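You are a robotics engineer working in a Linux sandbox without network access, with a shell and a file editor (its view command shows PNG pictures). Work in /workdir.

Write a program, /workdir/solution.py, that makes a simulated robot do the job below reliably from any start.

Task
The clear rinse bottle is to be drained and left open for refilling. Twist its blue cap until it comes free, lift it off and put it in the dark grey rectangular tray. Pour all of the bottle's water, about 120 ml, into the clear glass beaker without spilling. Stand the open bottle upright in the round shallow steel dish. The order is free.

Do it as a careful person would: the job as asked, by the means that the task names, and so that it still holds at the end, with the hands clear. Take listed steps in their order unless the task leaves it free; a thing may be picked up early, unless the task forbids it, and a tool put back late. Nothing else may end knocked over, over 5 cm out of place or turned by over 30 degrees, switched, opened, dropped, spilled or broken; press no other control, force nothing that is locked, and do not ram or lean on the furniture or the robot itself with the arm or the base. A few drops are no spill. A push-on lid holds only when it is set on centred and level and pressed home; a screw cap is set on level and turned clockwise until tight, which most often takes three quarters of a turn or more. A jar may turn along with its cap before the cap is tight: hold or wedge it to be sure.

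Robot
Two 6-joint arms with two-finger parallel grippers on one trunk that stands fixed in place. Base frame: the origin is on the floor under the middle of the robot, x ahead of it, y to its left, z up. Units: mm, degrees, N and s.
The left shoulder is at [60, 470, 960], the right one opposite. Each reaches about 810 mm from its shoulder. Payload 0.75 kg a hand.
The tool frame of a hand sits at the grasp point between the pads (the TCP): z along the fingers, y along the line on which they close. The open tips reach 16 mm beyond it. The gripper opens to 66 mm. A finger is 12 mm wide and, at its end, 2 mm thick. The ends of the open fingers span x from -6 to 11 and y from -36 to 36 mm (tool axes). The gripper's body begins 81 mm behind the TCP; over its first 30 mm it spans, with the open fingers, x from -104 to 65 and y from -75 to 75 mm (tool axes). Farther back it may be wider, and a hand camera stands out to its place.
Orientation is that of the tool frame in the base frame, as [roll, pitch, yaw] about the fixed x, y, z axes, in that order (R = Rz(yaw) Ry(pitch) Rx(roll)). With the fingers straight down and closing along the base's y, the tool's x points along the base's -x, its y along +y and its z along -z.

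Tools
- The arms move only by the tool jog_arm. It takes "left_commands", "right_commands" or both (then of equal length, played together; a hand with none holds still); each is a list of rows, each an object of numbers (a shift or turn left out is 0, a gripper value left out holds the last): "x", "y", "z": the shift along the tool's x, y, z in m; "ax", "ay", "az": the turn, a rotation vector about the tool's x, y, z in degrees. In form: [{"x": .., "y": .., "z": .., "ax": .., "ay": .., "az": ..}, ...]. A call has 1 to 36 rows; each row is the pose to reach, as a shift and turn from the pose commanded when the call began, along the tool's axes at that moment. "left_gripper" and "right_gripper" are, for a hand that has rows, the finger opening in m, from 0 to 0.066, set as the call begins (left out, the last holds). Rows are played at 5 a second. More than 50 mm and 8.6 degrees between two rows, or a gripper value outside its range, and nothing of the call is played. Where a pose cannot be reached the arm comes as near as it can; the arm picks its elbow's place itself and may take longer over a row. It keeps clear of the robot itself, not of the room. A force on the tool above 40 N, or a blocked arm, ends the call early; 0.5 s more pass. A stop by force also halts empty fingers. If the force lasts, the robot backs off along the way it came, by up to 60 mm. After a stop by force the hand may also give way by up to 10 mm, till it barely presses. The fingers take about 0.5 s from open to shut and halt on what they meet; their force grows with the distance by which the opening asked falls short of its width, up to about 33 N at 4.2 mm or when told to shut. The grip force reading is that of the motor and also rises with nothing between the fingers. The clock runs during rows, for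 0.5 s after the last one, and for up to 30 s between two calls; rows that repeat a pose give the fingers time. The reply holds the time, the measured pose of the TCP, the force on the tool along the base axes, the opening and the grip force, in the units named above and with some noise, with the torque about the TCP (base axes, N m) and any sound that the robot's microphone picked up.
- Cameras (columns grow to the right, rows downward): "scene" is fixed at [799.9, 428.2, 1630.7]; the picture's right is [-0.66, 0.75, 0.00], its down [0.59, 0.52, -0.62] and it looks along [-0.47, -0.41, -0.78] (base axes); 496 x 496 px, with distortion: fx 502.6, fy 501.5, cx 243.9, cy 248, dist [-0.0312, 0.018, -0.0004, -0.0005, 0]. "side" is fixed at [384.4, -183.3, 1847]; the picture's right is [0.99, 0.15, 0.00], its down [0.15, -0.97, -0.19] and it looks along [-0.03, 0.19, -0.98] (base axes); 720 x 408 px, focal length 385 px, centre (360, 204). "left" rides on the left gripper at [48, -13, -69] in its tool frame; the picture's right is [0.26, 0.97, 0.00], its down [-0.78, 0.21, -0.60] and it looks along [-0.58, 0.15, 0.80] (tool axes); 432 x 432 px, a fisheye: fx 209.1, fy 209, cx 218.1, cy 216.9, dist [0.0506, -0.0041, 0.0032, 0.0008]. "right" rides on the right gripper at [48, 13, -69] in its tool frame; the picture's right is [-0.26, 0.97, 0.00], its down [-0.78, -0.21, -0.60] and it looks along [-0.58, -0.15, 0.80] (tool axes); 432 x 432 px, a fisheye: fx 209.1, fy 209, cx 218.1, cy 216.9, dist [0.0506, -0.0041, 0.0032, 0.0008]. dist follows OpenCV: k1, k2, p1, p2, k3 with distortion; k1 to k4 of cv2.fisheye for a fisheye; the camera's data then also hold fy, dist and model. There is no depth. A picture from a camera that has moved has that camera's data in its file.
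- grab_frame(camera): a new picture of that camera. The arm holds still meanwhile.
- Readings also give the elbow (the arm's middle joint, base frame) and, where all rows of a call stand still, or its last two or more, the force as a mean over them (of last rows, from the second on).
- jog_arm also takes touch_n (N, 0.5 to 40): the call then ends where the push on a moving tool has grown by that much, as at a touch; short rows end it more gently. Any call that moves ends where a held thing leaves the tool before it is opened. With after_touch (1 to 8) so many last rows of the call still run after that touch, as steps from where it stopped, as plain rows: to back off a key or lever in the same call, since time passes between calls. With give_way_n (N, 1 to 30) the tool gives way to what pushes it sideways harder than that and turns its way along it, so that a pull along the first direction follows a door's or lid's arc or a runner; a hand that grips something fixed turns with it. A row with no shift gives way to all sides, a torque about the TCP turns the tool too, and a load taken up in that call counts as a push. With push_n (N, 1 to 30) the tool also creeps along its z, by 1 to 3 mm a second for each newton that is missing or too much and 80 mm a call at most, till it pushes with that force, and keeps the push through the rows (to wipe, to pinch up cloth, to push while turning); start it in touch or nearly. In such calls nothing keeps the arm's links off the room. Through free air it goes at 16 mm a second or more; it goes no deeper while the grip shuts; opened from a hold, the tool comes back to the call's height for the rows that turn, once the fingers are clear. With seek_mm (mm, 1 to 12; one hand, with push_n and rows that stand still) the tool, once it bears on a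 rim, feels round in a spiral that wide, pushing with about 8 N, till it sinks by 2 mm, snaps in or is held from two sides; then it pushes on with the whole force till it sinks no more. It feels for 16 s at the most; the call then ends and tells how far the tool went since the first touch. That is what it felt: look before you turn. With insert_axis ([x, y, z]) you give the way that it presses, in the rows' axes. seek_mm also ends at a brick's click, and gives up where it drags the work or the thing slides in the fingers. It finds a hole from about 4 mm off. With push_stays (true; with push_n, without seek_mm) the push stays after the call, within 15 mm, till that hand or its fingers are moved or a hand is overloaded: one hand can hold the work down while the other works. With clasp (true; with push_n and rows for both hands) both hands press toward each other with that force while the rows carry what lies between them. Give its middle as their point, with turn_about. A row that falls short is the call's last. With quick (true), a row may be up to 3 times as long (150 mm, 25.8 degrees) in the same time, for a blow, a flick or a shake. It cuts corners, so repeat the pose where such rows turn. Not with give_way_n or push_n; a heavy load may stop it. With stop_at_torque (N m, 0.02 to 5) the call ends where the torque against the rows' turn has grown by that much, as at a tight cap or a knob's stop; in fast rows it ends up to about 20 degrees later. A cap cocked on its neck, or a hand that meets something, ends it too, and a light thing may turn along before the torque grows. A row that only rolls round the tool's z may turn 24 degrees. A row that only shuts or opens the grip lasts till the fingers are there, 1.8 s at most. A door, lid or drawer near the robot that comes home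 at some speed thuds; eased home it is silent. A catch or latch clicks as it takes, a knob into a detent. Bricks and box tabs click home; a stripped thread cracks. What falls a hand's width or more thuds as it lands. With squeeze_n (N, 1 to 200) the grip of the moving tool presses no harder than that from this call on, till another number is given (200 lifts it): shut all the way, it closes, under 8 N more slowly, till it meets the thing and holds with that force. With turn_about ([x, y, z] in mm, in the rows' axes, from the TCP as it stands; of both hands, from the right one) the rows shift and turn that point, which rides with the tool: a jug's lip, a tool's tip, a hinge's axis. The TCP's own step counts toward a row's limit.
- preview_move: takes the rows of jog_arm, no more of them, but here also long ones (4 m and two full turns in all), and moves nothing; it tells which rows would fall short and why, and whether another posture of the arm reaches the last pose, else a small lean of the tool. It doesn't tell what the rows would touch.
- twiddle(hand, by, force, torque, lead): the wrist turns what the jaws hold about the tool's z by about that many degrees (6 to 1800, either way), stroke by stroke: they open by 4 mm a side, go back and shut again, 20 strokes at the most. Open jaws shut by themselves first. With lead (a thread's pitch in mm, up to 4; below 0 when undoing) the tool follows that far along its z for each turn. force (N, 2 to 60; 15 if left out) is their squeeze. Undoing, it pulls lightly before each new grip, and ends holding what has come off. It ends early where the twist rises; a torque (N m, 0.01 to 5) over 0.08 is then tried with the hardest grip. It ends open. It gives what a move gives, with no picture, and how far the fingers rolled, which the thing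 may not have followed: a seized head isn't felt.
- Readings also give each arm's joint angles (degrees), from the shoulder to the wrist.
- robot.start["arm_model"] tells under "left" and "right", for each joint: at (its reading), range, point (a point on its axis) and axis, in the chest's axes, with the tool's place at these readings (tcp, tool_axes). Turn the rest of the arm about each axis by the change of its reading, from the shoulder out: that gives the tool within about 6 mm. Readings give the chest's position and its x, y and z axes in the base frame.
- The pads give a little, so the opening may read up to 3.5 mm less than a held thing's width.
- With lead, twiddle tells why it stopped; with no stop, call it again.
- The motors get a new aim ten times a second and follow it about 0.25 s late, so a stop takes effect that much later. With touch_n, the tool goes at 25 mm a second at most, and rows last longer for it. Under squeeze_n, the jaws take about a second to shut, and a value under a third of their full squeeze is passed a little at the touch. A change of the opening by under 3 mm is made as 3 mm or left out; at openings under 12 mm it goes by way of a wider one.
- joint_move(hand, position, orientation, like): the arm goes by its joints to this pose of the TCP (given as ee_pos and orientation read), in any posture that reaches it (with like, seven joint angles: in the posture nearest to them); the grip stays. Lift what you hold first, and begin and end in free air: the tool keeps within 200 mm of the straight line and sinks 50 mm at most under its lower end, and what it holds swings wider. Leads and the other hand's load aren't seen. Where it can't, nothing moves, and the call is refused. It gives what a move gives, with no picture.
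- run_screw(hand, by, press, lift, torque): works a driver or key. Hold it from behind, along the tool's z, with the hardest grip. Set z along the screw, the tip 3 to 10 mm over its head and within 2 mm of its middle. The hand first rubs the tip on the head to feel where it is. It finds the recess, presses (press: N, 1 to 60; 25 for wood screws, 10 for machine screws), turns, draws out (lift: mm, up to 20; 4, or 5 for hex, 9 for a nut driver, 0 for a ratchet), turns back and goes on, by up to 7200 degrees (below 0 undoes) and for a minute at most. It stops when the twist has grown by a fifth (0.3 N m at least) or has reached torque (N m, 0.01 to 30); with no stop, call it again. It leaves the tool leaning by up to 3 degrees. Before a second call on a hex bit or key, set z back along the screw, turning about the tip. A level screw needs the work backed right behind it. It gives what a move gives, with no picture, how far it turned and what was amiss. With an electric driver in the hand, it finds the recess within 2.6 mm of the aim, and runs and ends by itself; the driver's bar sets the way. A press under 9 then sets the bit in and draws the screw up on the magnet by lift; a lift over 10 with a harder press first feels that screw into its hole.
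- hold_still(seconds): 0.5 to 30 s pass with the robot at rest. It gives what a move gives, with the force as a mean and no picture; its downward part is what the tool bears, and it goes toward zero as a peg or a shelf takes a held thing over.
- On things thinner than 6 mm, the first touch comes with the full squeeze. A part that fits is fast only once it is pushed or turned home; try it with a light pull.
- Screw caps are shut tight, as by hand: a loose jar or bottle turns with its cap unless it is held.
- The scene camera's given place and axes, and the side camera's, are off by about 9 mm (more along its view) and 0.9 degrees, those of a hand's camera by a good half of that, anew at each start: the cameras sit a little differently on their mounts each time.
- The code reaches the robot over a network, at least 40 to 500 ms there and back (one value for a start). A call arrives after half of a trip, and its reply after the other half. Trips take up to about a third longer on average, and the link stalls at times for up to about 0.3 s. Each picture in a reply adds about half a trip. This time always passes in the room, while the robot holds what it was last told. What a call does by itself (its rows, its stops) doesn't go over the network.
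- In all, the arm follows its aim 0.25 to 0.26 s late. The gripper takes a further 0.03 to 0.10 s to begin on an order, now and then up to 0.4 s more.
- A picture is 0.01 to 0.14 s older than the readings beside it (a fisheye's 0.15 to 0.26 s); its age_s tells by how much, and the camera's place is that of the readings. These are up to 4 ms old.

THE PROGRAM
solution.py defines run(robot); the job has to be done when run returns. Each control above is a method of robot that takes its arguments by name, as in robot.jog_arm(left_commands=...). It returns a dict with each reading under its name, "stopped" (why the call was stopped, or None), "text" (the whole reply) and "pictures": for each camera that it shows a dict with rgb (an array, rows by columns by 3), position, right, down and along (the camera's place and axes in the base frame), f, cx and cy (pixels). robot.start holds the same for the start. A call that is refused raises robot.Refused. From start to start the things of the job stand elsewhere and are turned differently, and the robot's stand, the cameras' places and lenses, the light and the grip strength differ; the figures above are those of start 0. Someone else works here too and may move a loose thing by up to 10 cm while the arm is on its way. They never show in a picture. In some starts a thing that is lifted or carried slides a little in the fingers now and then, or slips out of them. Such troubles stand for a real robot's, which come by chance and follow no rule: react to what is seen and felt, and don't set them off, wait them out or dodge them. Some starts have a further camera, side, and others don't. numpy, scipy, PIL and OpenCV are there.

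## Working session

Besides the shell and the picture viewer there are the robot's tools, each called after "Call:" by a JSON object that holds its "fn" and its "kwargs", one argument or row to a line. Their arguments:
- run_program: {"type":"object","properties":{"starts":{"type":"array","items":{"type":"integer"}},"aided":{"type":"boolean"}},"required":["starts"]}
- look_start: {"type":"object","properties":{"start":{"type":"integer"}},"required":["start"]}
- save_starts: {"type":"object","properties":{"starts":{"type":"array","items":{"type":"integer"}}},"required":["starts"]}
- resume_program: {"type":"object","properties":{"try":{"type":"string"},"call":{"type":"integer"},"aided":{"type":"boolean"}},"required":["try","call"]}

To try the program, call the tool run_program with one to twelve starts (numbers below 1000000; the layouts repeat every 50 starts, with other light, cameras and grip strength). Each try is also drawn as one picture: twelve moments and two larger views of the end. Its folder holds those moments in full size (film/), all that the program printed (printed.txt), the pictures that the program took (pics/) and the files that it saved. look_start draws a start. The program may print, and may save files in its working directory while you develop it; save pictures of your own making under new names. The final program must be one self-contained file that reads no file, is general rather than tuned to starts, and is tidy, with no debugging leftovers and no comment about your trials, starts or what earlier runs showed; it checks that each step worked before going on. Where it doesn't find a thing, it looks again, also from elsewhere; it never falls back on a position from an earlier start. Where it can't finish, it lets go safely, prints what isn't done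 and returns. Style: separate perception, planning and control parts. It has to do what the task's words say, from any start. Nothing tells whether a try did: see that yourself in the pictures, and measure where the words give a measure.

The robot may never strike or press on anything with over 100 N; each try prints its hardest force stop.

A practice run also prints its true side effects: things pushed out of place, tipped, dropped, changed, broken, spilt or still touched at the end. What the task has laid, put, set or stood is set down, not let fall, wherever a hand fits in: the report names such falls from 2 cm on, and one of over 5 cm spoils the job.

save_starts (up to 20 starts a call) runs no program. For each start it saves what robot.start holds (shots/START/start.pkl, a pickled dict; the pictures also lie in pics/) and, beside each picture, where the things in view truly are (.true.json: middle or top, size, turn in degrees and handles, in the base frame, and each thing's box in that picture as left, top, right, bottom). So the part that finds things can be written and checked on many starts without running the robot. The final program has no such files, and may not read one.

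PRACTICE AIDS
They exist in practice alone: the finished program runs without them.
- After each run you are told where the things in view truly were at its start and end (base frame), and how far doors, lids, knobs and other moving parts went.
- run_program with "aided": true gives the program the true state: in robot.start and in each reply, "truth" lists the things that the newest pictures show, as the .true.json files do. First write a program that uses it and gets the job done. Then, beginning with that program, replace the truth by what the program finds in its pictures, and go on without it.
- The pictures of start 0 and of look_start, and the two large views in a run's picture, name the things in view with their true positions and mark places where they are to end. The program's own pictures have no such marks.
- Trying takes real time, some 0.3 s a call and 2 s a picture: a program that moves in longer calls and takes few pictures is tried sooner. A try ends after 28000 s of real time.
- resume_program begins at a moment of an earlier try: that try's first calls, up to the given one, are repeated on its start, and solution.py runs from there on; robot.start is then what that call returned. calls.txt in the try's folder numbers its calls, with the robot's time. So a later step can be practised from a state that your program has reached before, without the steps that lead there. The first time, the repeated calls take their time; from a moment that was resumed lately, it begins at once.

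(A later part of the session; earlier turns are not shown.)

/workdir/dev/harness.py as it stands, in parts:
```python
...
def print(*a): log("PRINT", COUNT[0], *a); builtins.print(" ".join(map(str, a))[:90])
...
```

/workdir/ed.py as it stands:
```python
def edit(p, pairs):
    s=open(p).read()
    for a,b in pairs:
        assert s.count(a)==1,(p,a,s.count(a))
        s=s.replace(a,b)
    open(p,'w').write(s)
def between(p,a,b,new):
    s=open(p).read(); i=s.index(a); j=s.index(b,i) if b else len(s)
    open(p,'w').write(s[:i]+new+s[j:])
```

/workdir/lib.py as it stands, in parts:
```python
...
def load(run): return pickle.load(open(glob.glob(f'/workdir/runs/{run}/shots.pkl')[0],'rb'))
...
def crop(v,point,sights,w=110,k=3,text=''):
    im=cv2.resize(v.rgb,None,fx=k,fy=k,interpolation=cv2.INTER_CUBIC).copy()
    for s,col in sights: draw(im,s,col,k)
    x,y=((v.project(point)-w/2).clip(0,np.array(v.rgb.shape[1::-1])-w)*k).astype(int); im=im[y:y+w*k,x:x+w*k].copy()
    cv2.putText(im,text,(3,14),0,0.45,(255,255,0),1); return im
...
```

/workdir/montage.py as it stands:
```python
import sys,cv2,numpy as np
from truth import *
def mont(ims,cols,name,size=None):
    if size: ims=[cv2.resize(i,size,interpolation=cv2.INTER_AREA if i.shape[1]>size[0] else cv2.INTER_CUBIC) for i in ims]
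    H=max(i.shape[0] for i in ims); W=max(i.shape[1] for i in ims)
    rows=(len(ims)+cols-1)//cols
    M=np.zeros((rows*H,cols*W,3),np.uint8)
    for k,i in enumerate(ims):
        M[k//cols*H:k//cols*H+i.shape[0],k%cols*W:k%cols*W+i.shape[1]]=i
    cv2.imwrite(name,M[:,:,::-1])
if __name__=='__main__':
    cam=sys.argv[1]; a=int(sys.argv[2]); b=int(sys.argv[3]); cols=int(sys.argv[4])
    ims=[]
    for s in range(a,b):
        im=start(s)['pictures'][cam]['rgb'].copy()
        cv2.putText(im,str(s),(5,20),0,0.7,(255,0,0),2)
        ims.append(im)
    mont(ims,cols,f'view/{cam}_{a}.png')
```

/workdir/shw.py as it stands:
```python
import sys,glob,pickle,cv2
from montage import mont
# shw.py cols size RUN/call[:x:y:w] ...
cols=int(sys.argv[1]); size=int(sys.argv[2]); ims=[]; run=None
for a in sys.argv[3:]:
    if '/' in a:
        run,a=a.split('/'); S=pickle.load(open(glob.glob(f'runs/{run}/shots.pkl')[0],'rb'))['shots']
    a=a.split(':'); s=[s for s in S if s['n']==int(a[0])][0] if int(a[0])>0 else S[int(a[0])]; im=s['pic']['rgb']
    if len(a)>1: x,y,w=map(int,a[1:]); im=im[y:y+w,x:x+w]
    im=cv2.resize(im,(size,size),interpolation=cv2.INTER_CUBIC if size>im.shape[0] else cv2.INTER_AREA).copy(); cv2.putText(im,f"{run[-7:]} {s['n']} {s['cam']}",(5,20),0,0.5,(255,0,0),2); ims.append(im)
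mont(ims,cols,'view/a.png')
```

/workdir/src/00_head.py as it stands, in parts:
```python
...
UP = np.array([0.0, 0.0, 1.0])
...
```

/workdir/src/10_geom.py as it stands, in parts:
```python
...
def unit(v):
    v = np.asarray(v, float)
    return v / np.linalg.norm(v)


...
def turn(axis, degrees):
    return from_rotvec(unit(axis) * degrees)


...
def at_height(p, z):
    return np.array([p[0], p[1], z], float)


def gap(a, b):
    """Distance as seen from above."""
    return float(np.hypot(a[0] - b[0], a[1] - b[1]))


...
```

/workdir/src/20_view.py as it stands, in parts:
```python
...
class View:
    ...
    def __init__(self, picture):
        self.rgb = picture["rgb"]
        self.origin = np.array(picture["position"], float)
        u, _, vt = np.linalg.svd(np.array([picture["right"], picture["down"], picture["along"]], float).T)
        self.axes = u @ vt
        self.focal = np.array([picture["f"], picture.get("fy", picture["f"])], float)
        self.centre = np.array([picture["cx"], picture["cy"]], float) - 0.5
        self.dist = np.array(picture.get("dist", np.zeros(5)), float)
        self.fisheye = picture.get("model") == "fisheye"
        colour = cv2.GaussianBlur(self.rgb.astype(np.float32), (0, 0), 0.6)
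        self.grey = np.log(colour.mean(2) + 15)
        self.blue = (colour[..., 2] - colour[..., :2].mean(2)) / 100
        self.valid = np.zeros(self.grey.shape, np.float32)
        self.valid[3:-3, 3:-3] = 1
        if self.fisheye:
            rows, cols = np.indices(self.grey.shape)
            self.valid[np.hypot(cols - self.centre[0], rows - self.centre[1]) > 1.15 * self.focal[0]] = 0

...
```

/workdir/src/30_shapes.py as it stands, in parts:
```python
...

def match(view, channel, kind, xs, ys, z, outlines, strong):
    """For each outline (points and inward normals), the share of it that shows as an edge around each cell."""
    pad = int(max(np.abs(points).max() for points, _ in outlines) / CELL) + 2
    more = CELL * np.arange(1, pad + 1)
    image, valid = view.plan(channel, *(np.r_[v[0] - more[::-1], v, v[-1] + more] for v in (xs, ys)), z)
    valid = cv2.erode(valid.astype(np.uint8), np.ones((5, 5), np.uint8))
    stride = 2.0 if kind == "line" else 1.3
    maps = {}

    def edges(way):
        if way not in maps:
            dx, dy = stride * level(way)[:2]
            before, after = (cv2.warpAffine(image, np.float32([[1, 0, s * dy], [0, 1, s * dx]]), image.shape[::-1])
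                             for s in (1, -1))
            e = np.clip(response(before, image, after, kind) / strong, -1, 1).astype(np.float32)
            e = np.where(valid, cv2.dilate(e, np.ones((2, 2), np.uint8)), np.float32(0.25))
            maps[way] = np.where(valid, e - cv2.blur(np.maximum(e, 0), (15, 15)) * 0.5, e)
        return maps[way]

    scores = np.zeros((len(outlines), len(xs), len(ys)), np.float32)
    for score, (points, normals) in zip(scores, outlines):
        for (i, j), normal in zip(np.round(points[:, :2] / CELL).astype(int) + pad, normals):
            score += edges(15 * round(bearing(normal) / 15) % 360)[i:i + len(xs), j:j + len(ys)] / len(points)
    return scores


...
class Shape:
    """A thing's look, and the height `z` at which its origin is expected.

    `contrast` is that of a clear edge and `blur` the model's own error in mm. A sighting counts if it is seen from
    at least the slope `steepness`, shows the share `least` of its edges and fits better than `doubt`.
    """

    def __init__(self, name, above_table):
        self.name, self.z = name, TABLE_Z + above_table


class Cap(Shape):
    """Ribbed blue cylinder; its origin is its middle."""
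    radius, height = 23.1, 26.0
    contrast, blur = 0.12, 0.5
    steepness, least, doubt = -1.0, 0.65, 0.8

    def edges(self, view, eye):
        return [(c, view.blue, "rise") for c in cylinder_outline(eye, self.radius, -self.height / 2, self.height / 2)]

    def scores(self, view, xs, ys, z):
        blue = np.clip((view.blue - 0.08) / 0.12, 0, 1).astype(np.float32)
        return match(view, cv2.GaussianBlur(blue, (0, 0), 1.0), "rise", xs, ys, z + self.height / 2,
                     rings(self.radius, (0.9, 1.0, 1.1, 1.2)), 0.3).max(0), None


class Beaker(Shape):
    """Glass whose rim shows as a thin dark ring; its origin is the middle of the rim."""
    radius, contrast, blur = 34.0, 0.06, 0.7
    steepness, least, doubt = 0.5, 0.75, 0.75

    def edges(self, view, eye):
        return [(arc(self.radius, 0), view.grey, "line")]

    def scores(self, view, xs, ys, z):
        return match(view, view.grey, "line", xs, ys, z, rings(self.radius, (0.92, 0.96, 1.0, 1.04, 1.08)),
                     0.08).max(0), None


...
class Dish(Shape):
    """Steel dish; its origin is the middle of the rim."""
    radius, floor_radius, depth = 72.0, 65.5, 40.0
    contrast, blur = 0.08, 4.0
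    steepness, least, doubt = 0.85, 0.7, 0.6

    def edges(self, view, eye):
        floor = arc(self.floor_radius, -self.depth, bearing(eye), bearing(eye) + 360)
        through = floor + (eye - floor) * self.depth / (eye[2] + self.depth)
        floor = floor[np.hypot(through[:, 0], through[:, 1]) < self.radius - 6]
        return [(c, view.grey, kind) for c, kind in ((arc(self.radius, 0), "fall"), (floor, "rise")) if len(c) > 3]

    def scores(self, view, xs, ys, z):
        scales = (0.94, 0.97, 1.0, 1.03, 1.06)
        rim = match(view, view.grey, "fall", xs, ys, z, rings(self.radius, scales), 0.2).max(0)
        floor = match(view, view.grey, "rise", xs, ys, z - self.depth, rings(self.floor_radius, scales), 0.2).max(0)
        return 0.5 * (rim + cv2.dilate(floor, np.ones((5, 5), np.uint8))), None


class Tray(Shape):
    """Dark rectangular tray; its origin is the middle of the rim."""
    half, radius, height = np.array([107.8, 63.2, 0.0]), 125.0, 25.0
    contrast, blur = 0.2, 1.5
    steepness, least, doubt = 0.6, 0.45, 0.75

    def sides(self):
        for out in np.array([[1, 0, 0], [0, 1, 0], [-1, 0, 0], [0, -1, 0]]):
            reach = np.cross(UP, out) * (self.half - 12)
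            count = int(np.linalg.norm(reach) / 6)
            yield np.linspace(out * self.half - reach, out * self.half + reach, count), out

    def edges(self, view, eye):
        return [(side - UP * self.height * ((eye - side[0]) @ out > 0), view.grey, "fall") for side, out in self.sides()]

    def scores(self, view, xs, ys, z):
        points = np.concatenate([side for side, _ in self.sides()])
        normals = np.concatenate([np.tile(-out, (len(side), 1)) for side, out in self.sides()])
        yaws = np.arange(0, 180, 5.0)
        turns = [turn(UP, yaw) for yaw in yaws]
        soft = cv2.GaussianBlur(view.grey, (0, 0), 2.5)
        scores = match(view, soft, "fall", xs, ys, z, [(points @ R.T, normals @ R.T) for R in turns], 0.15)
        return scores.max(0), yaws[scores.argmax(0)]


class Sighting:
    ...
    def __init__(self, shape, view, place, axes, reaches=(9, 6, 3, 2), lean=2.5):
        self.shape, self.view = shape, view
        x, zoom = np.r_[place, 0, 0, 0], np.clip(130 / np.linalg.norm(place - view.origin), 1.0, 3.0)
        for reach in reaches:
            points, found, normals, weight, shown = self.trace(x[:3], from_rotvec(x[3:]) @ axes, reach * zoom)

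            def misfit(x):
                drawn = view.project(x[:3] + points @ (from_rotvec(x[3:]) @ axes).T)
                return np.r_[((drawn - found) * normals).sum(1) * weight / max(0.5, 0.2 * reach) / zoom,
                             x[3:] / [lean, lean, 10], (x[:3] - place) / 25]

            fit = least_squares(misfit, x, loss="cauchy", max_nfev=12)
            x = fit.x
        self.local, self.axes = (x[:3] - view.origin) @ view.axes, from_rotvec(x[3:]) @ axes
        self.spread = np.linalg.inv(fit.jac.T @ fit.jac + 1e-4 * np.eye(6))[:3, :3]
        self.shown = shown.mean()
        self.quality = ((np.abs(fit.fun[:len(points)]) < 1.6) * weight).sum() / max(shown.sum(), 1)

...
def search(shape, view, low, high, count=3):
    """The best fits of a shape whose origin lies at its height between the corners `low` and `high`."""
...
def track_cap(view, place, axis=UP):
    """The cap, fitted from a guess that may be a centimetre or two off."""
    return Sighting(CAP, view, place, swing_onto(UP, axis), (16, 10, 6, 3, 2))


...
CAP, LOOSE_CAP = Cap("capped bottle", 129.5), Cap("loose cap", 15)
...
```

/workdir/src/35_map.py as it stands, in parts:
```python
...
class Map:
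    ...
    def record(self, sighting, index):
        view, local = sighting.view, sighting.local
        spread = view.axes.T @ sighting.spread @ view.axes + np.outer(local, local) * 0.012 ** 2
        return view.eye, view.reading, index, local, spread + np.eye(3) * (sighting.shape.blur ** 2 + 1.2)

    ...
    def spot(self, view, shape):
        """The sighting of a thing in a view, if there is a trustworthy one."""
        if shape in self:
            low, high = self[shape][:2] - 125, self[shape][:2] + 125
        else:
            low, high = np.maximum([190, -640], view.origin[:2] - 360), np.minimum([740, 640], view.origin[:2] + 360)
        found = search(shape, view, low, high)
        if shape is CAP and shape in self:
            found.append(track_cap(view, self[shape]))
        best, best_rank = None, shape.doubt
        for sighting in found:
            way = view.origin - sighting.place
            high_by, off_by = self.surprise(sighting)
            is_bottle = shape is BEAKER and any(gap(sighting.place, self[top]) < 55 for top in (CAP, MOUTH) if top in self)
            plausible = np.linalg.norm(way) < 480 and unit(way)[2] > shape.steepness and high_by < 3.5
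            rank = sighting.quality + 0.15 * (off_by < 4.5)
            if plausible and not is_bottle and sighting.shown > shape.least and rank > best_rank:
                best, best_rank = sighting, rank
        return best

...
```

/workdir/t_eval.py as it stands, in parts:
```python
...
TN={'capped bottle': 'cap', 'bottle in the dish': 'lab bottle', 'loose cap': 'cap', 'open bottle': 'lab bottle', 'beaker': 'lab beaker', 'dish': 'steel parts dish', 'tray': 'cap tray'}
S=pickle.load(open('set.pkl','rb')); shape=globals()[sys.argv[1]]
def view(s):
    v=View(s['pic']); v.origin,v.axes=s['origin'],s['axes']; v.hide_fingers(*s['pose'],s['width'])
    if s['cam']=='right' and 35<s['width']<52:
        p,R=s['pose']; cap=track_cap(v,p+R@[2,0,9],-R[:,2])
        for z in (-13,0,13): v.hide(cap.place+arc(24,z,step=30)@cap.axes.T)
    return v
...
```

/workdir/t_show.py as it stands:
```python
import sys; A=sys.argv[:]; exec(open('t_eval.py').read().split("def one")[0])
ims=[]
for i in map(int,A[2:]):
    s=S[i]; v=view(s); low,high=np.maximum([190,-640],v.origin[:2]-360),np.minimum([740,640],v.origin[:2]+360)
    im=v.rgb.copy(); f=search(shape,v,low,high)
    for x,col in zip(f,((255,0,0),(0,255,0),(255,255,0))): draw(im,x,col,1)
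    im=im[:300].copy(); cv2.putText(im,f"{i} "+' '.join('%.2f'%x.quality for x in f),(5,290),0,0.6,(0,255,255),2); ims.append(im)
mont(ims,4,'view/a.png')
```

```bash
cd /workdir; python3 - <<'E'
from ed import *
edit('src/20_view.py',[("""        self.blue = (colour[..., 2] - colour[..., :2].mean(2)) / 100
""","""        lit = colour[::3, ::3].reshape(-1, 3)
        lit = lit[(lit.min(1) > 40) & (lit.max(1) < 245)]
        if len(lit):
            colour /= np.median(lit / lit.mean(1, keepdims=True), axis=0)  # most of the room is grey
        self.blue = (colour[..., 2] - colour[..., :2].mean(2)) / 100
""")])
edit('src/30_shapes.py',[("def match(view, channel, kind, xs, ys, z, outlines, strong):","def match(view, channel, kind, xs, ys, z, outlines, strong, stride=1.3):"),
("""    stride = 2.0 if kind == "line" else 1.3
""",""),
("""                     0.08).max(0), None""","""                     0.08, stride=2.0).max(0), None"""),
("(view.blue - 0.08) / 0.12","(view.blue - 0.14) / 0.14"),
("""        turns = [turn(UP, yaw) for yaw in yaws]
        soft = cv2.GaussianBlur(view.grey, (0, 0), 2.5)
        scores = match(view, soft, "fall", xs, ys, z, [(points @ R.T, normals @ R.T) for R in turns], 0.15)
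""","""        outlines = [(points @ turn(UP, yaw).T, normals @ turn(UP, yaw).T) for yaw in yaws]
        soft = cv2.GaussianBlur(view.grey, (0, 0), 2.0)
        scores = (W1*match(view, soft, "fall", xs, ys, z, outlines, 0.15) +
                  W2*match(view, soft, "line", xs, ys, z - self.height / 2, outlines, STRONG, stride=5.0))
"""),
("np.clip(130 / np.linalg.norm(place - view.origin), 1.0, 3.0)","np.clip(shape.near / np.linalg.norm(place - view.origin), 1.0, 3.0)"),
("""    contrast, blur = 0.12, 0.5
""","""    contrast, blur, near = 0.12, 0.5, 130.0
"""),
("radius, contrast, blur = 34.0, 0.06, 0.7","radius, contrast, blur, near = 34.0, 0.06, 0.7, 130.0"),
("contrast, blur = 0.08, 4.0","contrast, blur, near = 0.08, 4.0, 420.0"),
("contrast, blur = 0.2, 1.5","contrast, blur, near = 0.2, 1.5, 350.0"),
("""`contrast` is that of a clear edge and `blur` the model's own error in mm. A sighting counts if it is seen from
    at least the slope `steepness`, shows the share `least` of its edges and fits better than `doubt`.""",
"""`contrast` is that of a clear edge and `blur` the model's own error in mm; from nearer than `near` that error
    shows in the picture. A sighting counts if it is seen from at least the slope `steepness`, shows the share `least`
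    of its edges and fits better than `doubt`."""),
])
E
export OMP_NUM_THREADS=1; echo "W1,W2,STRONG=.5,.5,.2" > dev/try.py; for s in TRAY DISH LOOSE_CAP CAP; do python3 t_eval.py $s; done; echo "W1,W2,STRONG=0,1,.3" > dev/try.py;  python3 t_eval.py TRAY
```

```text
dish pictures 297 visible 97 missed 0 below doubt 3 q pct [0.55, 0.61, 0.65, 0.78]
 worst true [('023/8:5#306', 0.55), ('013/5:126#725', 0.55), ('024/22:168#188', 0.59), ('014/9:7#588', 0.61), ('017/6:7#532', 0.61), ('014/4:7#611', 0.61), ('024/18:146#280', 0.61), ('024/22:20#165', 0.61), ('022/23:148#498', 0.63), ('022/11:179#527', 0.65), ('024/19:147#255', 0.66), ('013/5:7#705', 0.66), ('022/7:125#476', 0.67), ('014/0:143#704', 0.67)]
 best false [('017/10:128#567', 0.36, 0.38), ('023/8:232#338', 0.34, 0.32)]
 true score pct [0.48, 0.55, 0.69]
 along-ray err % mean 0.37 sd 1.63
loose cap pictures 726 visible 62 missed 0 below doubt 0 q pct [0.85, 0.87, 0.92, 0.97]
 worst true [('023/16:114#390', 0.82), ('023/16:112#389', 0.86), ('024/27:179#94', 0.87), ('023/16:104#388', 0.87), ('023/8:178#332', 0.9), ('023/13:81#433', 0.91), ('024/22:128#185', 0.91), ('016/3:111#584', 0.92), ('023/8:258#342', 0.92), ('024/26:86#112', 0.92), ('022/11:81#517', 0.92), ('023/12:89#454', 0.93), ('024/29:85#17', 0.93), ('024/18:93#274', 0.93)]
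 best false [('017/6:125#548', 0.8, 0.74), ('023/17:23#351', 0.77, 0.38), ('023/17:44#355', 0.77, 0.38), ('024/18:29#265', 0.74, 0.36), ('023/17:26#352', 0.71, 0.51), ('014/2:14#639', 0.65, 0.46), ('023/17:62#356', 0.64, 0.32), ('024/18:7#256', 0.6, 0.52)]
 true score pct [0.54, 0.64, 0.78]
 along-ray err % mean 3.15 sd 2.27
capped bottle pictures 526 visible 147 missed 8 below doubt 34 q pct [0.63, 0.69, 0.75, 0.92]
 worst true [('024/26:15#99', 0), ('024/18:10#258', 0), ('024/14:5#281', 0), ('023/17:5#344', 0), ('023/17:13#348', 0), ('014/0:14#685', 0), ('014/0:16#686', 0), ('013/5:9#706', 0), ('022/23:7#477', 0.32), ('023/17:18#350', 0.62), ('024/18:9#257', 0.64), ('024/21:5#189', 0.67), ('014/2:7#635', 0.68), ('023/16:7#372', 0.68)]
 best false [('023/15:162#414', 0.94, 0.48), ('024/29:120#22', 0.92, 0.51), ('014/0:119#700', 0.92, 0.5), ('024/24:96#156', 0.92, 0.57), ('024/29:122#23', 0.92, 0.53), ('024/26:17#100', 0.91, 0.57), ('022/11:15#507', 0.9, 0.5), ('023/16:8#373', 0.9, 0.57)]
 true score pct [0.5, 0.55, 0.66]
 along-ray err % mean -0.86 sd 2.28multiprocessing.pool.RemoteTraceback: 
"""
Traceback (most recent call last):
  File "/workdir/t_eval.py", line 28, in one
    for x in search(shape,v,low,high):
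             ~~~~~~^^^^^^^^^^^^^^^^^^
  File "/workdir/src/30_shapes.py", line 185, in search
    score, yaws = shape.scores(view, xs, ys, shape.z)
                  ~~~~~~~~~~~~^^^^^^^^^^^^^^^^^^^^^^^
  File "/workdir/src/30_shapes.py", line 139, in scores
    scores = (W1*match(view, soft, "fall", xs, ys, z, outlines, 0.15) +
              ^^
NameError: name 'W1' is not defined
"""

The above exception was the direct cause of the following exception:

Traceback (most recent call last):
  File "/workdir/t_eval.py", line 37, in <module>
    with Pool(2) as P: R=[r for r in P.map(one,range(len(S))) if r]
                                     ~~~~~^^^^^^^^^^^^^^^^^^^
NameError: name 'W1' is not defined
multiprocessing.pool.RemoteTraceback: 
"""
Traceback (most recent call last):
  File "/workdir/t_eval.py", line 28, in one
    for x in search(shape,v,low,high):
             ~~~~~~^^^^^^^^^^^^^^^^^^
  File "/workdir/src/30_shapes.py", line 185, in search
    score, yaws = shape.scores(view, xs, ys, shape.z)
                  ~~~~~~~~~~~~^^^^^^^^^^^^^^^^^^^^^^^
  File "/workdir/src/30_shapes.py", line 139, in scores
    scores = (W1*match(view, soft, "fall", xs, ys, z, outlines, 0.15) +
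              ^^
NameError: name 'W1' is not defined
"""

The above exception was the direct cause of the following exception:

Traceback (most recent call last):
  File "/workdir/t_eval.py", line 37, in <module>
    with Pool(2) as P: R=[r for r in P.map(one,range(len(S))) if r]
                                     ~~~~~^^^^^^^^^^^^^^^^^^^
NameError: name 'W1' is not defined
```

```bash
cd /workdir; export OMP_NUM_THREADS=1; echo "import builtins as B; B.W1,B.W2,B.STRONG=.5,.5,.2" > dev/try.py; python3 t_eval.py TRAY 2>&1 | tail -5;  python3 t_show.py CAP 414 22 156 100 507 373 99 258 281 477 350 257; echo "import builtins as B; B.W1,B.W2,B.STRONG=0,1,.3" > dev/try.py;  python3 t_eval.py TRAY 2>&1 | tail -5
```

```text
tray pictures 421 visible 233 missed 1 below doubt 3 q pct [0.78, 0.89, 0.91, 0.98]
 worst true [('024/28:89#41', 0), ('024/27:98#86', 0.68), ('024/27:117#88', 0.75), ('024/27:140#91', 0.77), ('024/22:80#180', 0.8), ('023/15:97#407', 0.81), ('024/22:82#181', 0.81), ('014/0:93#695', 0.84), ('014/2:96#651', 0.86), ('023/15:95#406', 0.86), ('014/0:96#696', 0.87), ('023/8:160#327', 0.87), ('014/0:55#693', 0.89), ('024/27:88#82', 0.89)]
 best false [('022/23:77#491', 0.86, 0.43), ('023/13:81#433', 0.84, 0.44), ('024/20:88#229', 0.83, 0.43), ('022/11:81#517', 0.82, 0.4), ('024/29:75#14', 0.8, 0.47), ('023/16:95#385', 0.79, 0.47), ('024/26:77#109', 0.78, 0.49), ('024/24:88#155', 0.78, 0.44)]
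 true score pct [0.33, 0.43, 0.57]
 along-ray err % mean 0.73 sd 1.89
tray pictures 421 visible 233 missed 1 below doubt 2 q pct [0.79, 0.89, 0.92, 0.99]
 worst true [('024/28:89#41', 0), ('024/27:117#88', 0.75), ('024/27:140#91', 0.76), ('024/22:82#181', 0.79), ('024/22:80#180', 0.8), ('023/15:97#407', 0.8), ('014/0:93#695', 0.84), ('023/8:162#328', 0.86), ('023/15:95#406', 0.86), ('014/0:96#696', 0.87), ('024/27:88#82', 0.87), ('023/8:160#327', 0.87), ('014/0:55#693', 0.89), ('024/19:17#240', 0.89)]
 best false [('024/29:75#14', 0.84, 0.48), ('024/26:77#109', 0.83, 0.5), ('023/13:81#433', 0.81, 0.43), ('023/15:151#413', 0.8, 0.44), ('024/18:85#273', 0.78, 0.41), ('022/7:85#473', 0.78, 0.44), ('022/23:77#491', 0.76, 0.41), ('014/4:92#626', 0.76, 0.42)]
 true score pct [0.34, 0.45, 0.59]
 along-ray err % mean 0.73 sd 1.89
```

View /workdir/view/a.png

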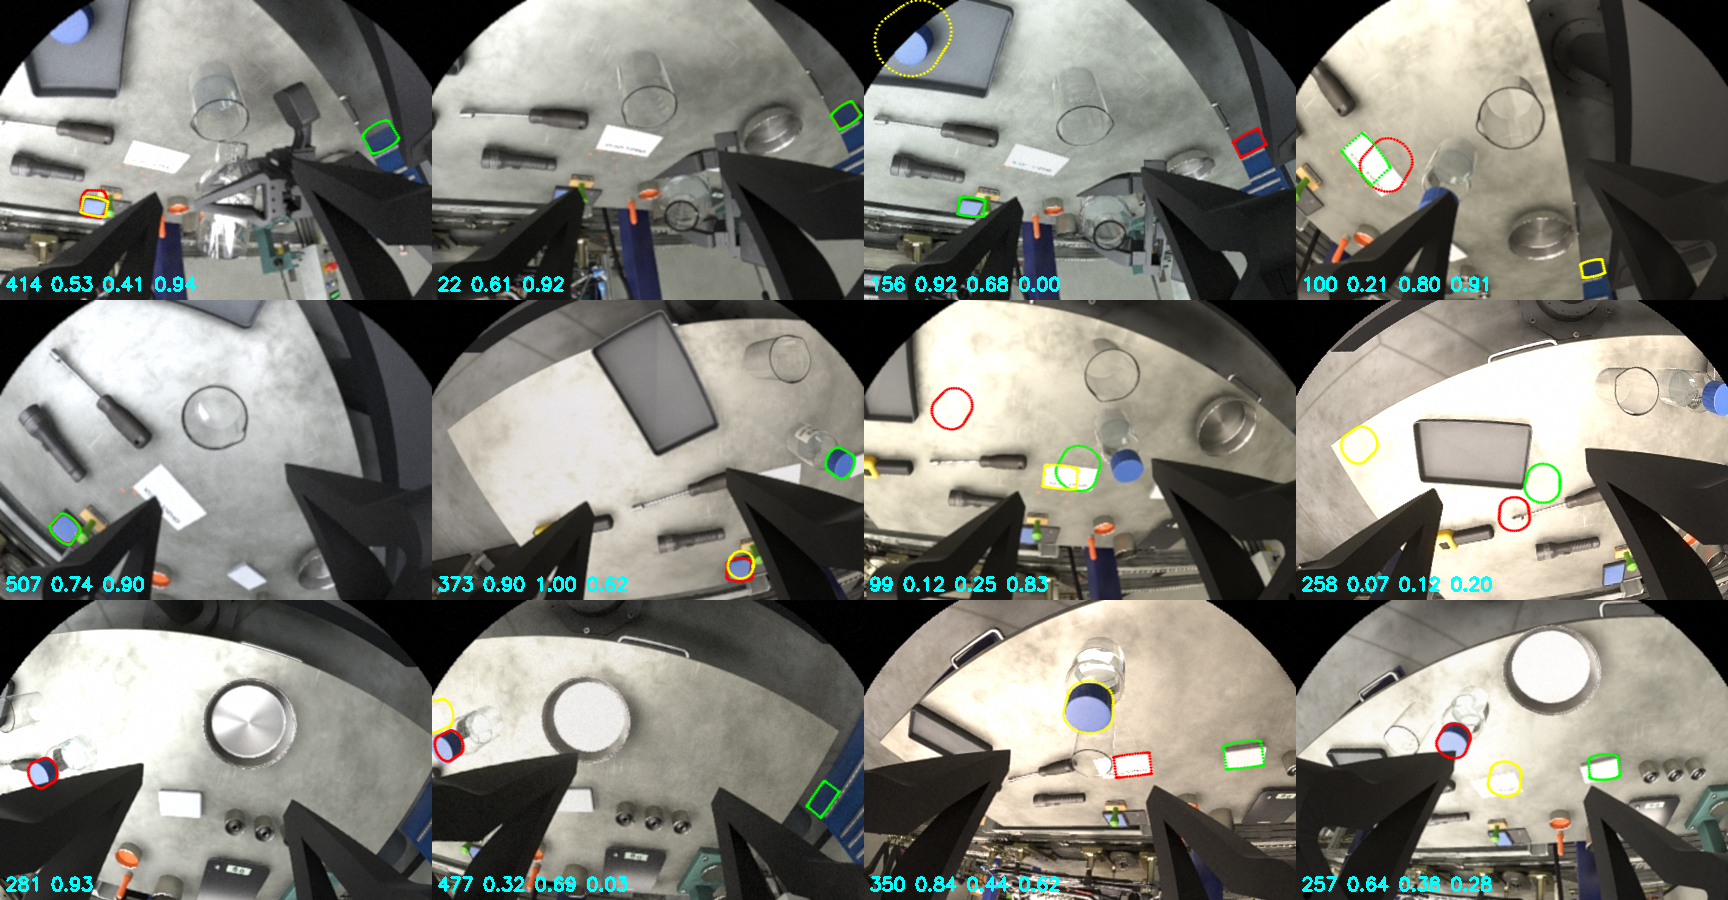

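```bash
cd /workdir; python3 - <<'E'
from ed import *
edit('src/20_view.py',[("""        if len(lit):
            colour /= np.median(lit / lit.mean(1, keepdims=True), axis=0)  # most of the room is grey
""","""        cast = np.median(lit / lit.mean(1, keepdims=True), axis=0) if len(lit) else np.ones(3)  # the room is mostly grey
        colour = np.minimum(colour / cast, 255 / cast.max()).astype(np.float32)
""")])
edit('src/30_shapes.py',[("""        scores = (W1*match(view, soft, "fall", xs, ys, z, outlines, 0.15) +
                  W2*match(view, soft, "line", xs, ys, z - self.height / 2, outlines, STRONG, stride=5.0))
""","""        scores = match(view, soft, "line", xs, ys, z - self.height / 2, outlines, 0.3, stride=5.0)
"""),
('"""Dark rectangular tray; its origin is the middle of the rim."""','"""Dark rectangular tray whose walls show as darker bands; its origin is the middle of the rim."""'),
("steepness, least, doubt = -1.0, 0.65, 0.8","steepness, least, doubt = 0.55, 0.65, 0.8"),
("steepness, least, doubt = 0.85, 0.7, 0.6","steepness, least, doubt = 0.85, 0.7, 0.5"),
])
edit('src/35_map.py',[("""        spread = view.axes.T @ sighting.spread @ view.axes + np.outer(local, local) * 0.012 ** 2
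""","""        size_error = np.hypot(0.01, 0.3 * np.linalg.norm(local) / (view.focal[0] * sighting.shape.radius))
        spread = view.axes.T @ sighting.spread @ view.axes + np.outer(local, local) * size_error ** 2
"""),
("""        if shape is CAP and shape in self:
            found.append(track_cap(view, self[shape]))
""","""        if isinstance(shape, Cap) and shape in self:
            found.append(track_cap(view, self[shape]))
"""),
("""            plausible = np.linalg.norm(way) < 480 and unit(way)[2] > shape.steepness and high_by < 3.5
""","""            followed = shape is CAP and shape in self and gap(sighting.place, self[shape]) < 30
            plausible = np.linalg.norm(way) < 480 and (followed or unit(way)[2] > shape.steepness) and high_by < 3.5
""")])
E
rm dev/try.py; export OMP_NUM_THREADS=1; for s in LOOSE_CAP CAP BEAKER MOUTH_IN_DISH; do python3 t_eval.py $s 2>&1 | tail -5; done
```

```text
loose cap pictures 726 visible 62 missed 0 below doubt 0 q pct [0.85, 0.87, 0.91, 0.97]
 worst true [('023/16:114#390', 0.82), ('023/16:112#389', 0.86), ('024/27:179#94', 0.87), ('023/16:104#388', 0.87), ('023/8:178#332', 0.9), ('023/13:81#433', 0.91), ('024/22:128#185', 0.91), ('024/18:93#274', 0.92), ('016/3:111#584', 0.92), ('023/8:258#342', 0.92), ('024/26:86#112', 0.92), ('022/11:81#517', 0.92), ('023/12:89#454', 0.93), ('024/29:85#17', 0.93)]
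 best false [('017/6:125#548', 0.8, 0.74), ('024/21:81#210', 0.52, 0.62), ('024/20:9#212', 0.5, 0.3), ('024/22:16#163', 0.47, 0.35), ('024/26:22#102', 0.47, 0.32), ('024/26:7#95', 0.47, 0.38), ('016/3:15#573', 0.45, 0.61), ('016/3:5#568', 0.42, 0.31)]
 true score pct [0.54, 0.64, 0.78]
 along-ray err % mean 3.16 sd 2.26
capped bottle pictures 526 visible 129 missed 2 below doubt 32 q pct [0.25, 0.69, 0.74, 0.88]
 worst true [('024/14:5#281', 0), ('013/5:9#706', 0), ('024/18:10#258', 0.1), ('022/23:7#477', 0.11), ('024/18:9#257', 0.63), ('016/3:5#568', 0.65), ('014/2:7#635', 0.65), ('014/1:7#657', 0.68), ('024/21:5#189', 0.69), ('024/26:22#102', 0.71), ('017/6:5#531', 0.72), ('023/17:5#344', 0.72), ('024/25:22#122', 0.73), ('023/13:5#416', 0.74)]
 best false [('022/11:15#507', 0.9, 0.5), ('023/16:8#373', 0.9, 0.57), ('023/13:35#428', 0.82, 0.33), ('023/16:15#376', 0.77, 0.49), ('023/16:112#389', 0.73, 0.53), ('024/28:145#48', 0.71, 0.57), ('023/16:114#390', 0.7, 0.49), ('024/28:10#27', 0.68, 0.55)]
 true score pct [0.46, 0.55, 0.71]
 along-ray err % mean -0.45 sd 2.39
beaker pictures 600 visible 278 missed 31 below doubt 49 q pct [0.63, 0.71, 0.77, 0.9]
 worst true [('024/28:43#37', 0), ('024/28:45#38', 0), ('024/27:39#77', 0), ('024/27:41#78', 0), ('024/26:40#107', 0), ('024/26:42#108', 0), ('024/24:39#150', 0), ('024/24:43#151', 0), ('024/22:12#161', 0), ('024/22:46#170', 0), ('024/19:8#236', 0), ('023/8:22#314', 0), ('023/8:66#322', 0), ('023/16:57#383', 0)]
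 best false [('014/4:20#618', 0.93, 0.75), ('023/16:145#391', 0.84, 0.64), ('014/1:22#665', 0.83, 0.47), ('017/6:125#548', 0.8, 0.7), ('023/15:183#415', 0.79, 0.63), ('014/9:148#609', 0.79, 0.6), ('014/1:24#666', 0.77, 0.65), ('023/13:122#436', 0.77, 0.72)]
 true score pct [0.37, 0.6, 0.82]
 along-ray err % mean 0.32 sd 1.48
bottle in the dish pictures 524 visible 31 missed 1 below doubt 2 q pct [0.64, 0.84, 0.93, 0.98]
 worst true [('014/1:123#679', 0), ('014/0:132#703', 0.58), ('014/4:133#632', 0.77), ('014/0:143#704', 0.92), ('024/22:168#188', 0.93), ('023/15:183#415', 0.96), ('022/23:148#498', 0.96), ('016/3:158#587', 0.96), ('013/5:126#725', 0.96), ('024/18:146#280', 0.96), ('024/19:147#255', 0.97), ('024/29:153#24', 0.98), ('024/25:129#137', 0.98), ('024/24:128#157', 0.98)]
 best false [('023/8:180#333', 1.0, 0.52), ('023/8:239#340', 1.0, 0.55), ('024/21:13#193', 1.0, 0.67), ('017/6:13#535', 0.98, 0.75), ('024/14:13#285', 0.97, 0.77), ('024/28:143#47', 0.97, 0.75), ('023/13:13#420', 0.96, 0.66), ('024/20:17#216', 0.96, 0.73)]
 true score pct [0.64, 0.73, 0.78]
 along-ray err % mean 1.13 sd 1.49
```

```bash
cd /workdir; cat > t_crop.py <<'E'
import sys; A=sys.argv[:]; exec(open('t_eval.py').read().split("def one")[0])
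ims=[]
for i in map(int,A[2:]):
    s=S[i]; v=view(s); t=s['truth'].get(TN[shape.name]) or s['final'][TN[shape.name]]; c=at_height(t['centre'],shape.z)
    f=search(shape,v,c[:2]-40,c[:2]+40,1); w=int(max(60,3.2*209*shape.radius/np.linalg.norm(c-v.origin)))
    im=crop(v,c,[(x,(255,0,0)) for x in f],w=w,k=5,text=f"{i} "+' '.join('%.2f'%x.quality for x in f)); ims.append(cv2.resize(im,(280,280)))
mont(ims,6,'view/a.png')
E
python3 t_crop.py CAP 257 568 635 657 189 102 531 344 122 416 258 477
```

```text
(no output)
```

View /workdir/view/a.png

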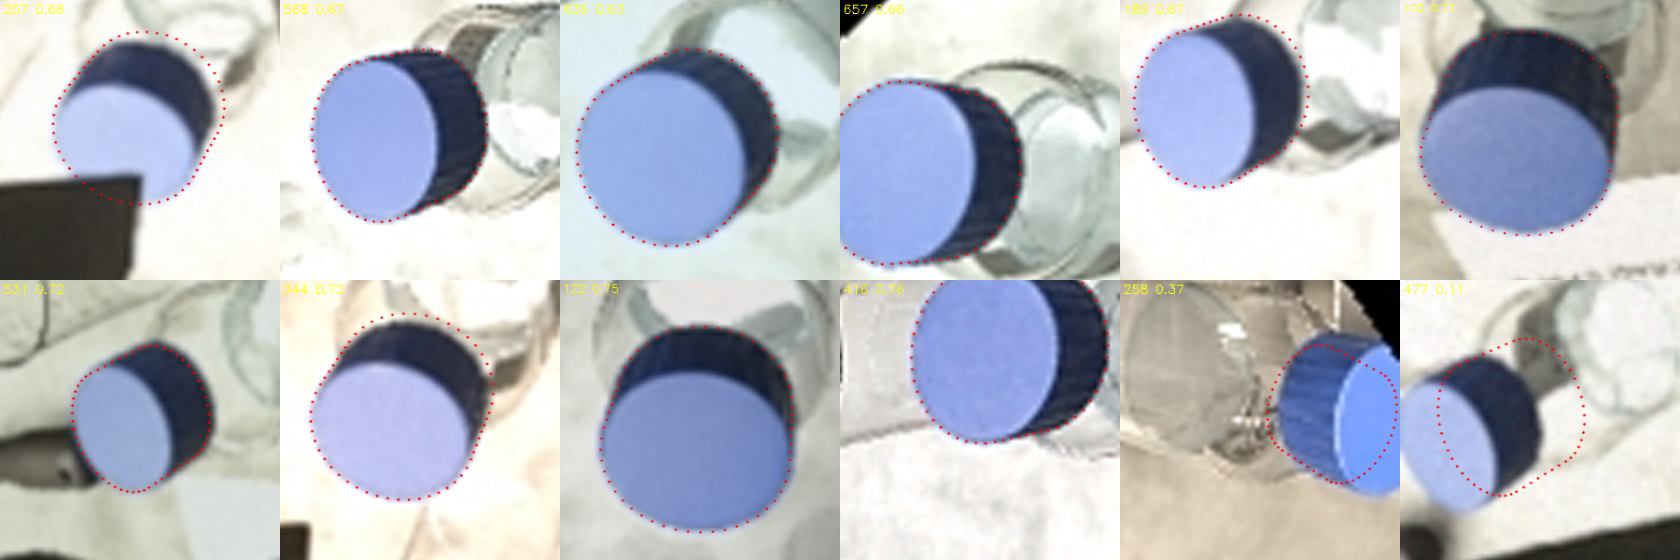

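```bash
cd /workdir; python3 - <<'E'
from ed import *
edit('src/20_view.py',[("""        self.blue = (colour[..., 2] - colour[..., :2].mean(2)) / 100
""","""        self.blue = (colour[..., 2] - colour[..., :2].mean(2)) / 100
        self.navy = self.blue - colour.mean(2) / 900  # also high where something blue lies in shadow
""")])
edit('src/30_shapes.py',[("(c, view.blue, \"rise\") for c in cyl","(c, view.navy, \"rise\") for c in cyl")])
E
export OMP_NUM_THREADS=1; for s in LOOSE_CAP CAP; do python3 t_eval.py $s 2>&1 | tail -5; done
```

```text
loose cap pictures 726 visible 62 missed 0 below doubt 0 q pct [0.91, 0.94, 0.95, 1.0]
 worst true [('024/27:179#94', 0.88), ('024/22:128#185', 0.93), ('023/16:114#390', 0.94), ('023/15:143#411', 0.94), ('023/13:81#433', 0.94), ('022/11:81#517', 0.95), ('024/24:88#155', 0.95), ('023/16:104#388', 0.95), ('023/16:112#389', 0.95), ('024/28:230#63', 0.96), ('024/29:85#17', 0.96), ('024/26:86#112', 0.96), ('024/14:85#298', 0.96), ('023/12:89#454', 0.97)]
 best false [('023/8:12#310', 0.7, 0.39), ('024/22:16#163', 0.56, 0.35), ('014/1:22#665', 0.56, 0.32), ('024/21:81#210', 0.55, 0.62), ('024/28:17#30', 0.54, 0.31), ('024/26:22#102', 0.44, 0.32), ('024/18:22#263', 0.42, 0.32), ('014/1:24#666', 0.41, 0.35)]
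 true score pct [0.54, 0.64, 0.78]
 along-ray err % mean 3.59 sd 2.22
capped bottle pictures 526 visible 129 missed 3 below doubt 4 q pct [0.83, 0.9, 0.92, 0.98]
 worst true [('024/18:10#258', 0), ('024/14:5#281', 0), ('013/5:9#706', 0), ('024/18:9#257', 0.77), ('022/23:7#477', 0.82), ('024/21:5#189', 0.85), ('023/17:5#344', 0.85), ('014/2:7#635', 0.88), ('024/18:22#263', 0.88), ('023/17:18#350', 0.9), ('023/16:7#372', 0.9), ('014/2:18#641', 0.9), ('014/0:14#685', 0.9), ('017/6:7#532', 0.91)]
 best false [('022/11:15#507', 0.96, 0.5), ('023/13:35#428', 0.83, 0.33), ('024/28:153#52', 0.76, 0.57), ('024/28:10#27', 0.71, 0.55), ('023/16:8#373', 0.59, 0.52), ('014/4:12#614', 0.59, 0.65), ('024/21:71#205', 0.59, 0.61), ('014/9:56#600', 0.58, 0.54)]
 true score pct [0.36, 0.56, 0.71]
 along-ray err % mean -0.31 sd 1.89
```

```bash
cd /workdir; grep -n "STEP\|PRINT\|TRUTH\|NOTE" runs/024_start21/log.txt | sed 's/  */ /g; s/ q\[[^]]*\]//' | cut -c1-260 | head -30; ls runs/024_start21; python3 - <<'E'
from lib import *
d=load('024_start21'); print([(s['n'],s['cam'][0]) for s in d['shots']]); print(d['calls'][-1]['truth'])
E
grep -h "TRUTH.*bottle left.*-> table" runs/*/log.txt | grep -v "w 6[56]" | cut -c1-150 | sort -u | head -20
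```

```text
1:STEP survey 0 0.0
35:STEP take_bottle 18 27.7
64: TRUTH 33 lab bottle table [431. 61. 848.] -> left [ 12.2 -0.8 -17.3] tilt 0 w 62.3 66.1
65:# 34 jog_arm 57.5 l n18 p[449.6 51.1 908.9] F[-3.0 2.9 0.2] w38.5 g33.1 NOTE ['stopped in row 7 (left hand): the held thing left the tool; the commanded pose is now the measured one']
66: TRUTH 34 lab bottle left [ 12.2 -0.8 -17.3] -> left [ 61.3 -1.7 -10.5] tilt 1 w 38.5 66.1
68:PRINT 35 take_bottle: the left arm was stopped in row 7 (left hand): the held thing left the tool
69:STEP recover 35 58.6
75: TRUTH 40 lab bottle left [ 61.3 -1.7 -10.5] -> table [430. 63. 848.] tilt 0 w 66.1 66.1
79:STEP take_bottle 42 73.6
109: TRUTH 58 lab bottle table [430. 63. 848.] -> left [ 13.7 -0.4 -17.1] tilt 0 w 62.3 66.1
110:# 59 jog_arm 105.3 l n18 p[446.9 51.9 973.2] F[-0.3 0.9 -0.8] w0.0 g26.0 NOTE ['stopped in row 12 (left hand): the held thing left the tool; the commanded pose is now the measured one']
111: TRUTH 59 lab bottle left [ 13.7 -0.4 -17.1] -> table [393. -26. 815.] tilt 90 w 0.0 66.1
112: TRUTH 59 lab beaker table [448. -75. 827.] -> table [452. -86. 827.] tilt 0 w 0.0 66.1
114:PRINT 60 take_bottle: the left arm was stopped in row 12 (left hand): the held thing left the tool
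115:STEP recover 60 106.3
124:STEP take_bottle 67 120.3
141:PRINT 83 take_bottle: the capped bottle was not found
142:STEP recover 83 137.3
154:STEP take_bottle 91 151.0
171:PRINT 107 take_bottle: the capped bottle was not found
172:STEP recover 107 167.7
184:STEP take_bottle 115 181.1
201:PRINT 131 take_bottle: the capped bottle was not found
202:STEP recover 131 198.2
214:STEP give_up 139 211.9
215:PRINT 139 Not done: put the cap in the tray; pour the water into the beaker; stand the open bottle in the dish
calls.txt
film
film.png
log.txt
pics
printed.txt
shots.pkl
solution.py
[(5, 'l'), (7, 'l'), (8, 'r'), (10, 'l'), (13, 'r'), (15, 'r'), (17, 'r'), (20, 'l'), (23, 'l'), (26, 'l'), (29, 'l'), (31, 'l'), (44, 'l'), (46, 'l'), (49, 'l'), (52, 'l'), (54, 'l'), (56, 'l'), (69, 'l'), (71, 'l'), (73, 'l'), (75, 'l'), (77, 'l'), (79, 'l'), (81, 'l'), (83, 'l'), (93, 'l'), (95, 'l'), (97, 'l'), (99, 'l'), (101, 'l'), (103, 'l'), (105, 'l'), (107, 'l'), (117, 'l'), (119, 'l'), (121, 'l'), (123, 'l'), (125, 'l'), (127, 'l'), (129, 'l'), (131, 'l')]
{'lab bottle': {'name': 'lab bottle', 'centre': [393.0, -26.0, 815.0], 'size': [70.0, 70.0, 136.0], 'yaw': 162.0, 'tilt': 90, 'foot_top_z': [765.0, 864.0]}, 'cap': {'name': 'cap', 'centre': [374.0, -83.0, 815.0], 'size': [47.0, 47.0, 26.0], 'yaw': 162.0, 'tilt': 90, 'foot_top_z': [782.0, 848.0]}, 'lab beaker': {'name': 'lab beaker', 'centre': [452.0, -86.0, 827.0], 'size': [75.0, 71.0, 95.0], 'yaw': 141.0, 'tilt': 0, 'foot_top_z': [780.0, 875.0]}, 'steel parts dish': {'name': 'steel parts dish', 'centre': [428.0, 342.0, 801.0], 'size': [150.0, 146.0, 42.0], 'yaw': 178.0, 'tilt': 0, 'foot_top_z': [780.0, 822.0]}, 'cap tray': {'name': 'cap tray', 'centre': [355.0, -370.0, 792.0], 'size': [220.0, 130.0, 25.0], 'yaw': -104.0, 'tilt': 0,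 'foot_top_z': [780.0, 805.0]}}
  TRUTH 35 lab bottle left [ 13.9   0.6 -23.8] -> table [ 372. -114.  848.] tilt 0 w 0.0 66.0
  TRUTH 59 lab bottle left [ 13.7  -0.4 -17.1] -> table [393. -26. 815.] tilt 90 w 0.0 66.1
  TRUTH 60 lab bottle left [ 16.1   6.1 -23.3] -> table [ 387. -130.  848.] tilt 0 w 0.0 66.0
```

```bash
cd /workdir; python3 shw.py 4 430 024_start21/56 69 71 73 75 77 81 83; grep -l "left the tool" runs/*/log.txt; grep -h "left the tool" runs/*/log.txt | grep "^#" | sed 's/ q\[[^]]*\]//' | cut -c1-150 | sort -u
```

```text
runs/016_start8/log.txt
runs/023_start8/log.txt
runs/024_start19/log.txt
runs/024_start21/log.txt
# 34 jog_arm  51.1  l n18 p[395.8 111.1 922.7] F[-2.2 -0.5 -0.6] w40.2 g33.3 NOTE ['stopped in row 9 (left hand): the held thing left the tool; the co
# 34 jog_arm  57.5  l n18 p[449.6 51.1 908.9] F[-3.0 2.9 0.2] w38.5 g33.1 NOTE ['stopped in row 7 (left hand): the held thing left the tool; the comma
# 35 jog_arm  63.6  l n19 p[362.0 -149.8 978.6] F[-3.0 3.5 -1.6] w0.0 g25.7 NOTE ['heard: thud', 'stopped in row 17 (left hand): the held thing left t
# 35 jog_arm  64.9  l n18 p[519.6 -0.7 898.1] F[-3.1 3.1 0.1] w38.4 g32.8 NOTE ['stopped in row 6 (left hand): the held thing left the tool; the comma
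# 59 jog_arm  105.3  l n18 p[446.9 51.9 973.2] F[-0.3 0.9 -0.8] w0.0 g26.0 NOTE ['stopped in row 12 (left hand): the held thing left the tool; the com
# 60 jog_arm  108.2  l n18 p[383.5 -136.2 967.5] F[-0.9 2.2 -0.4] w0.0 g24.3 NOTE ['stopped in row 13 (left hand): the held thing left the tool; the c
```

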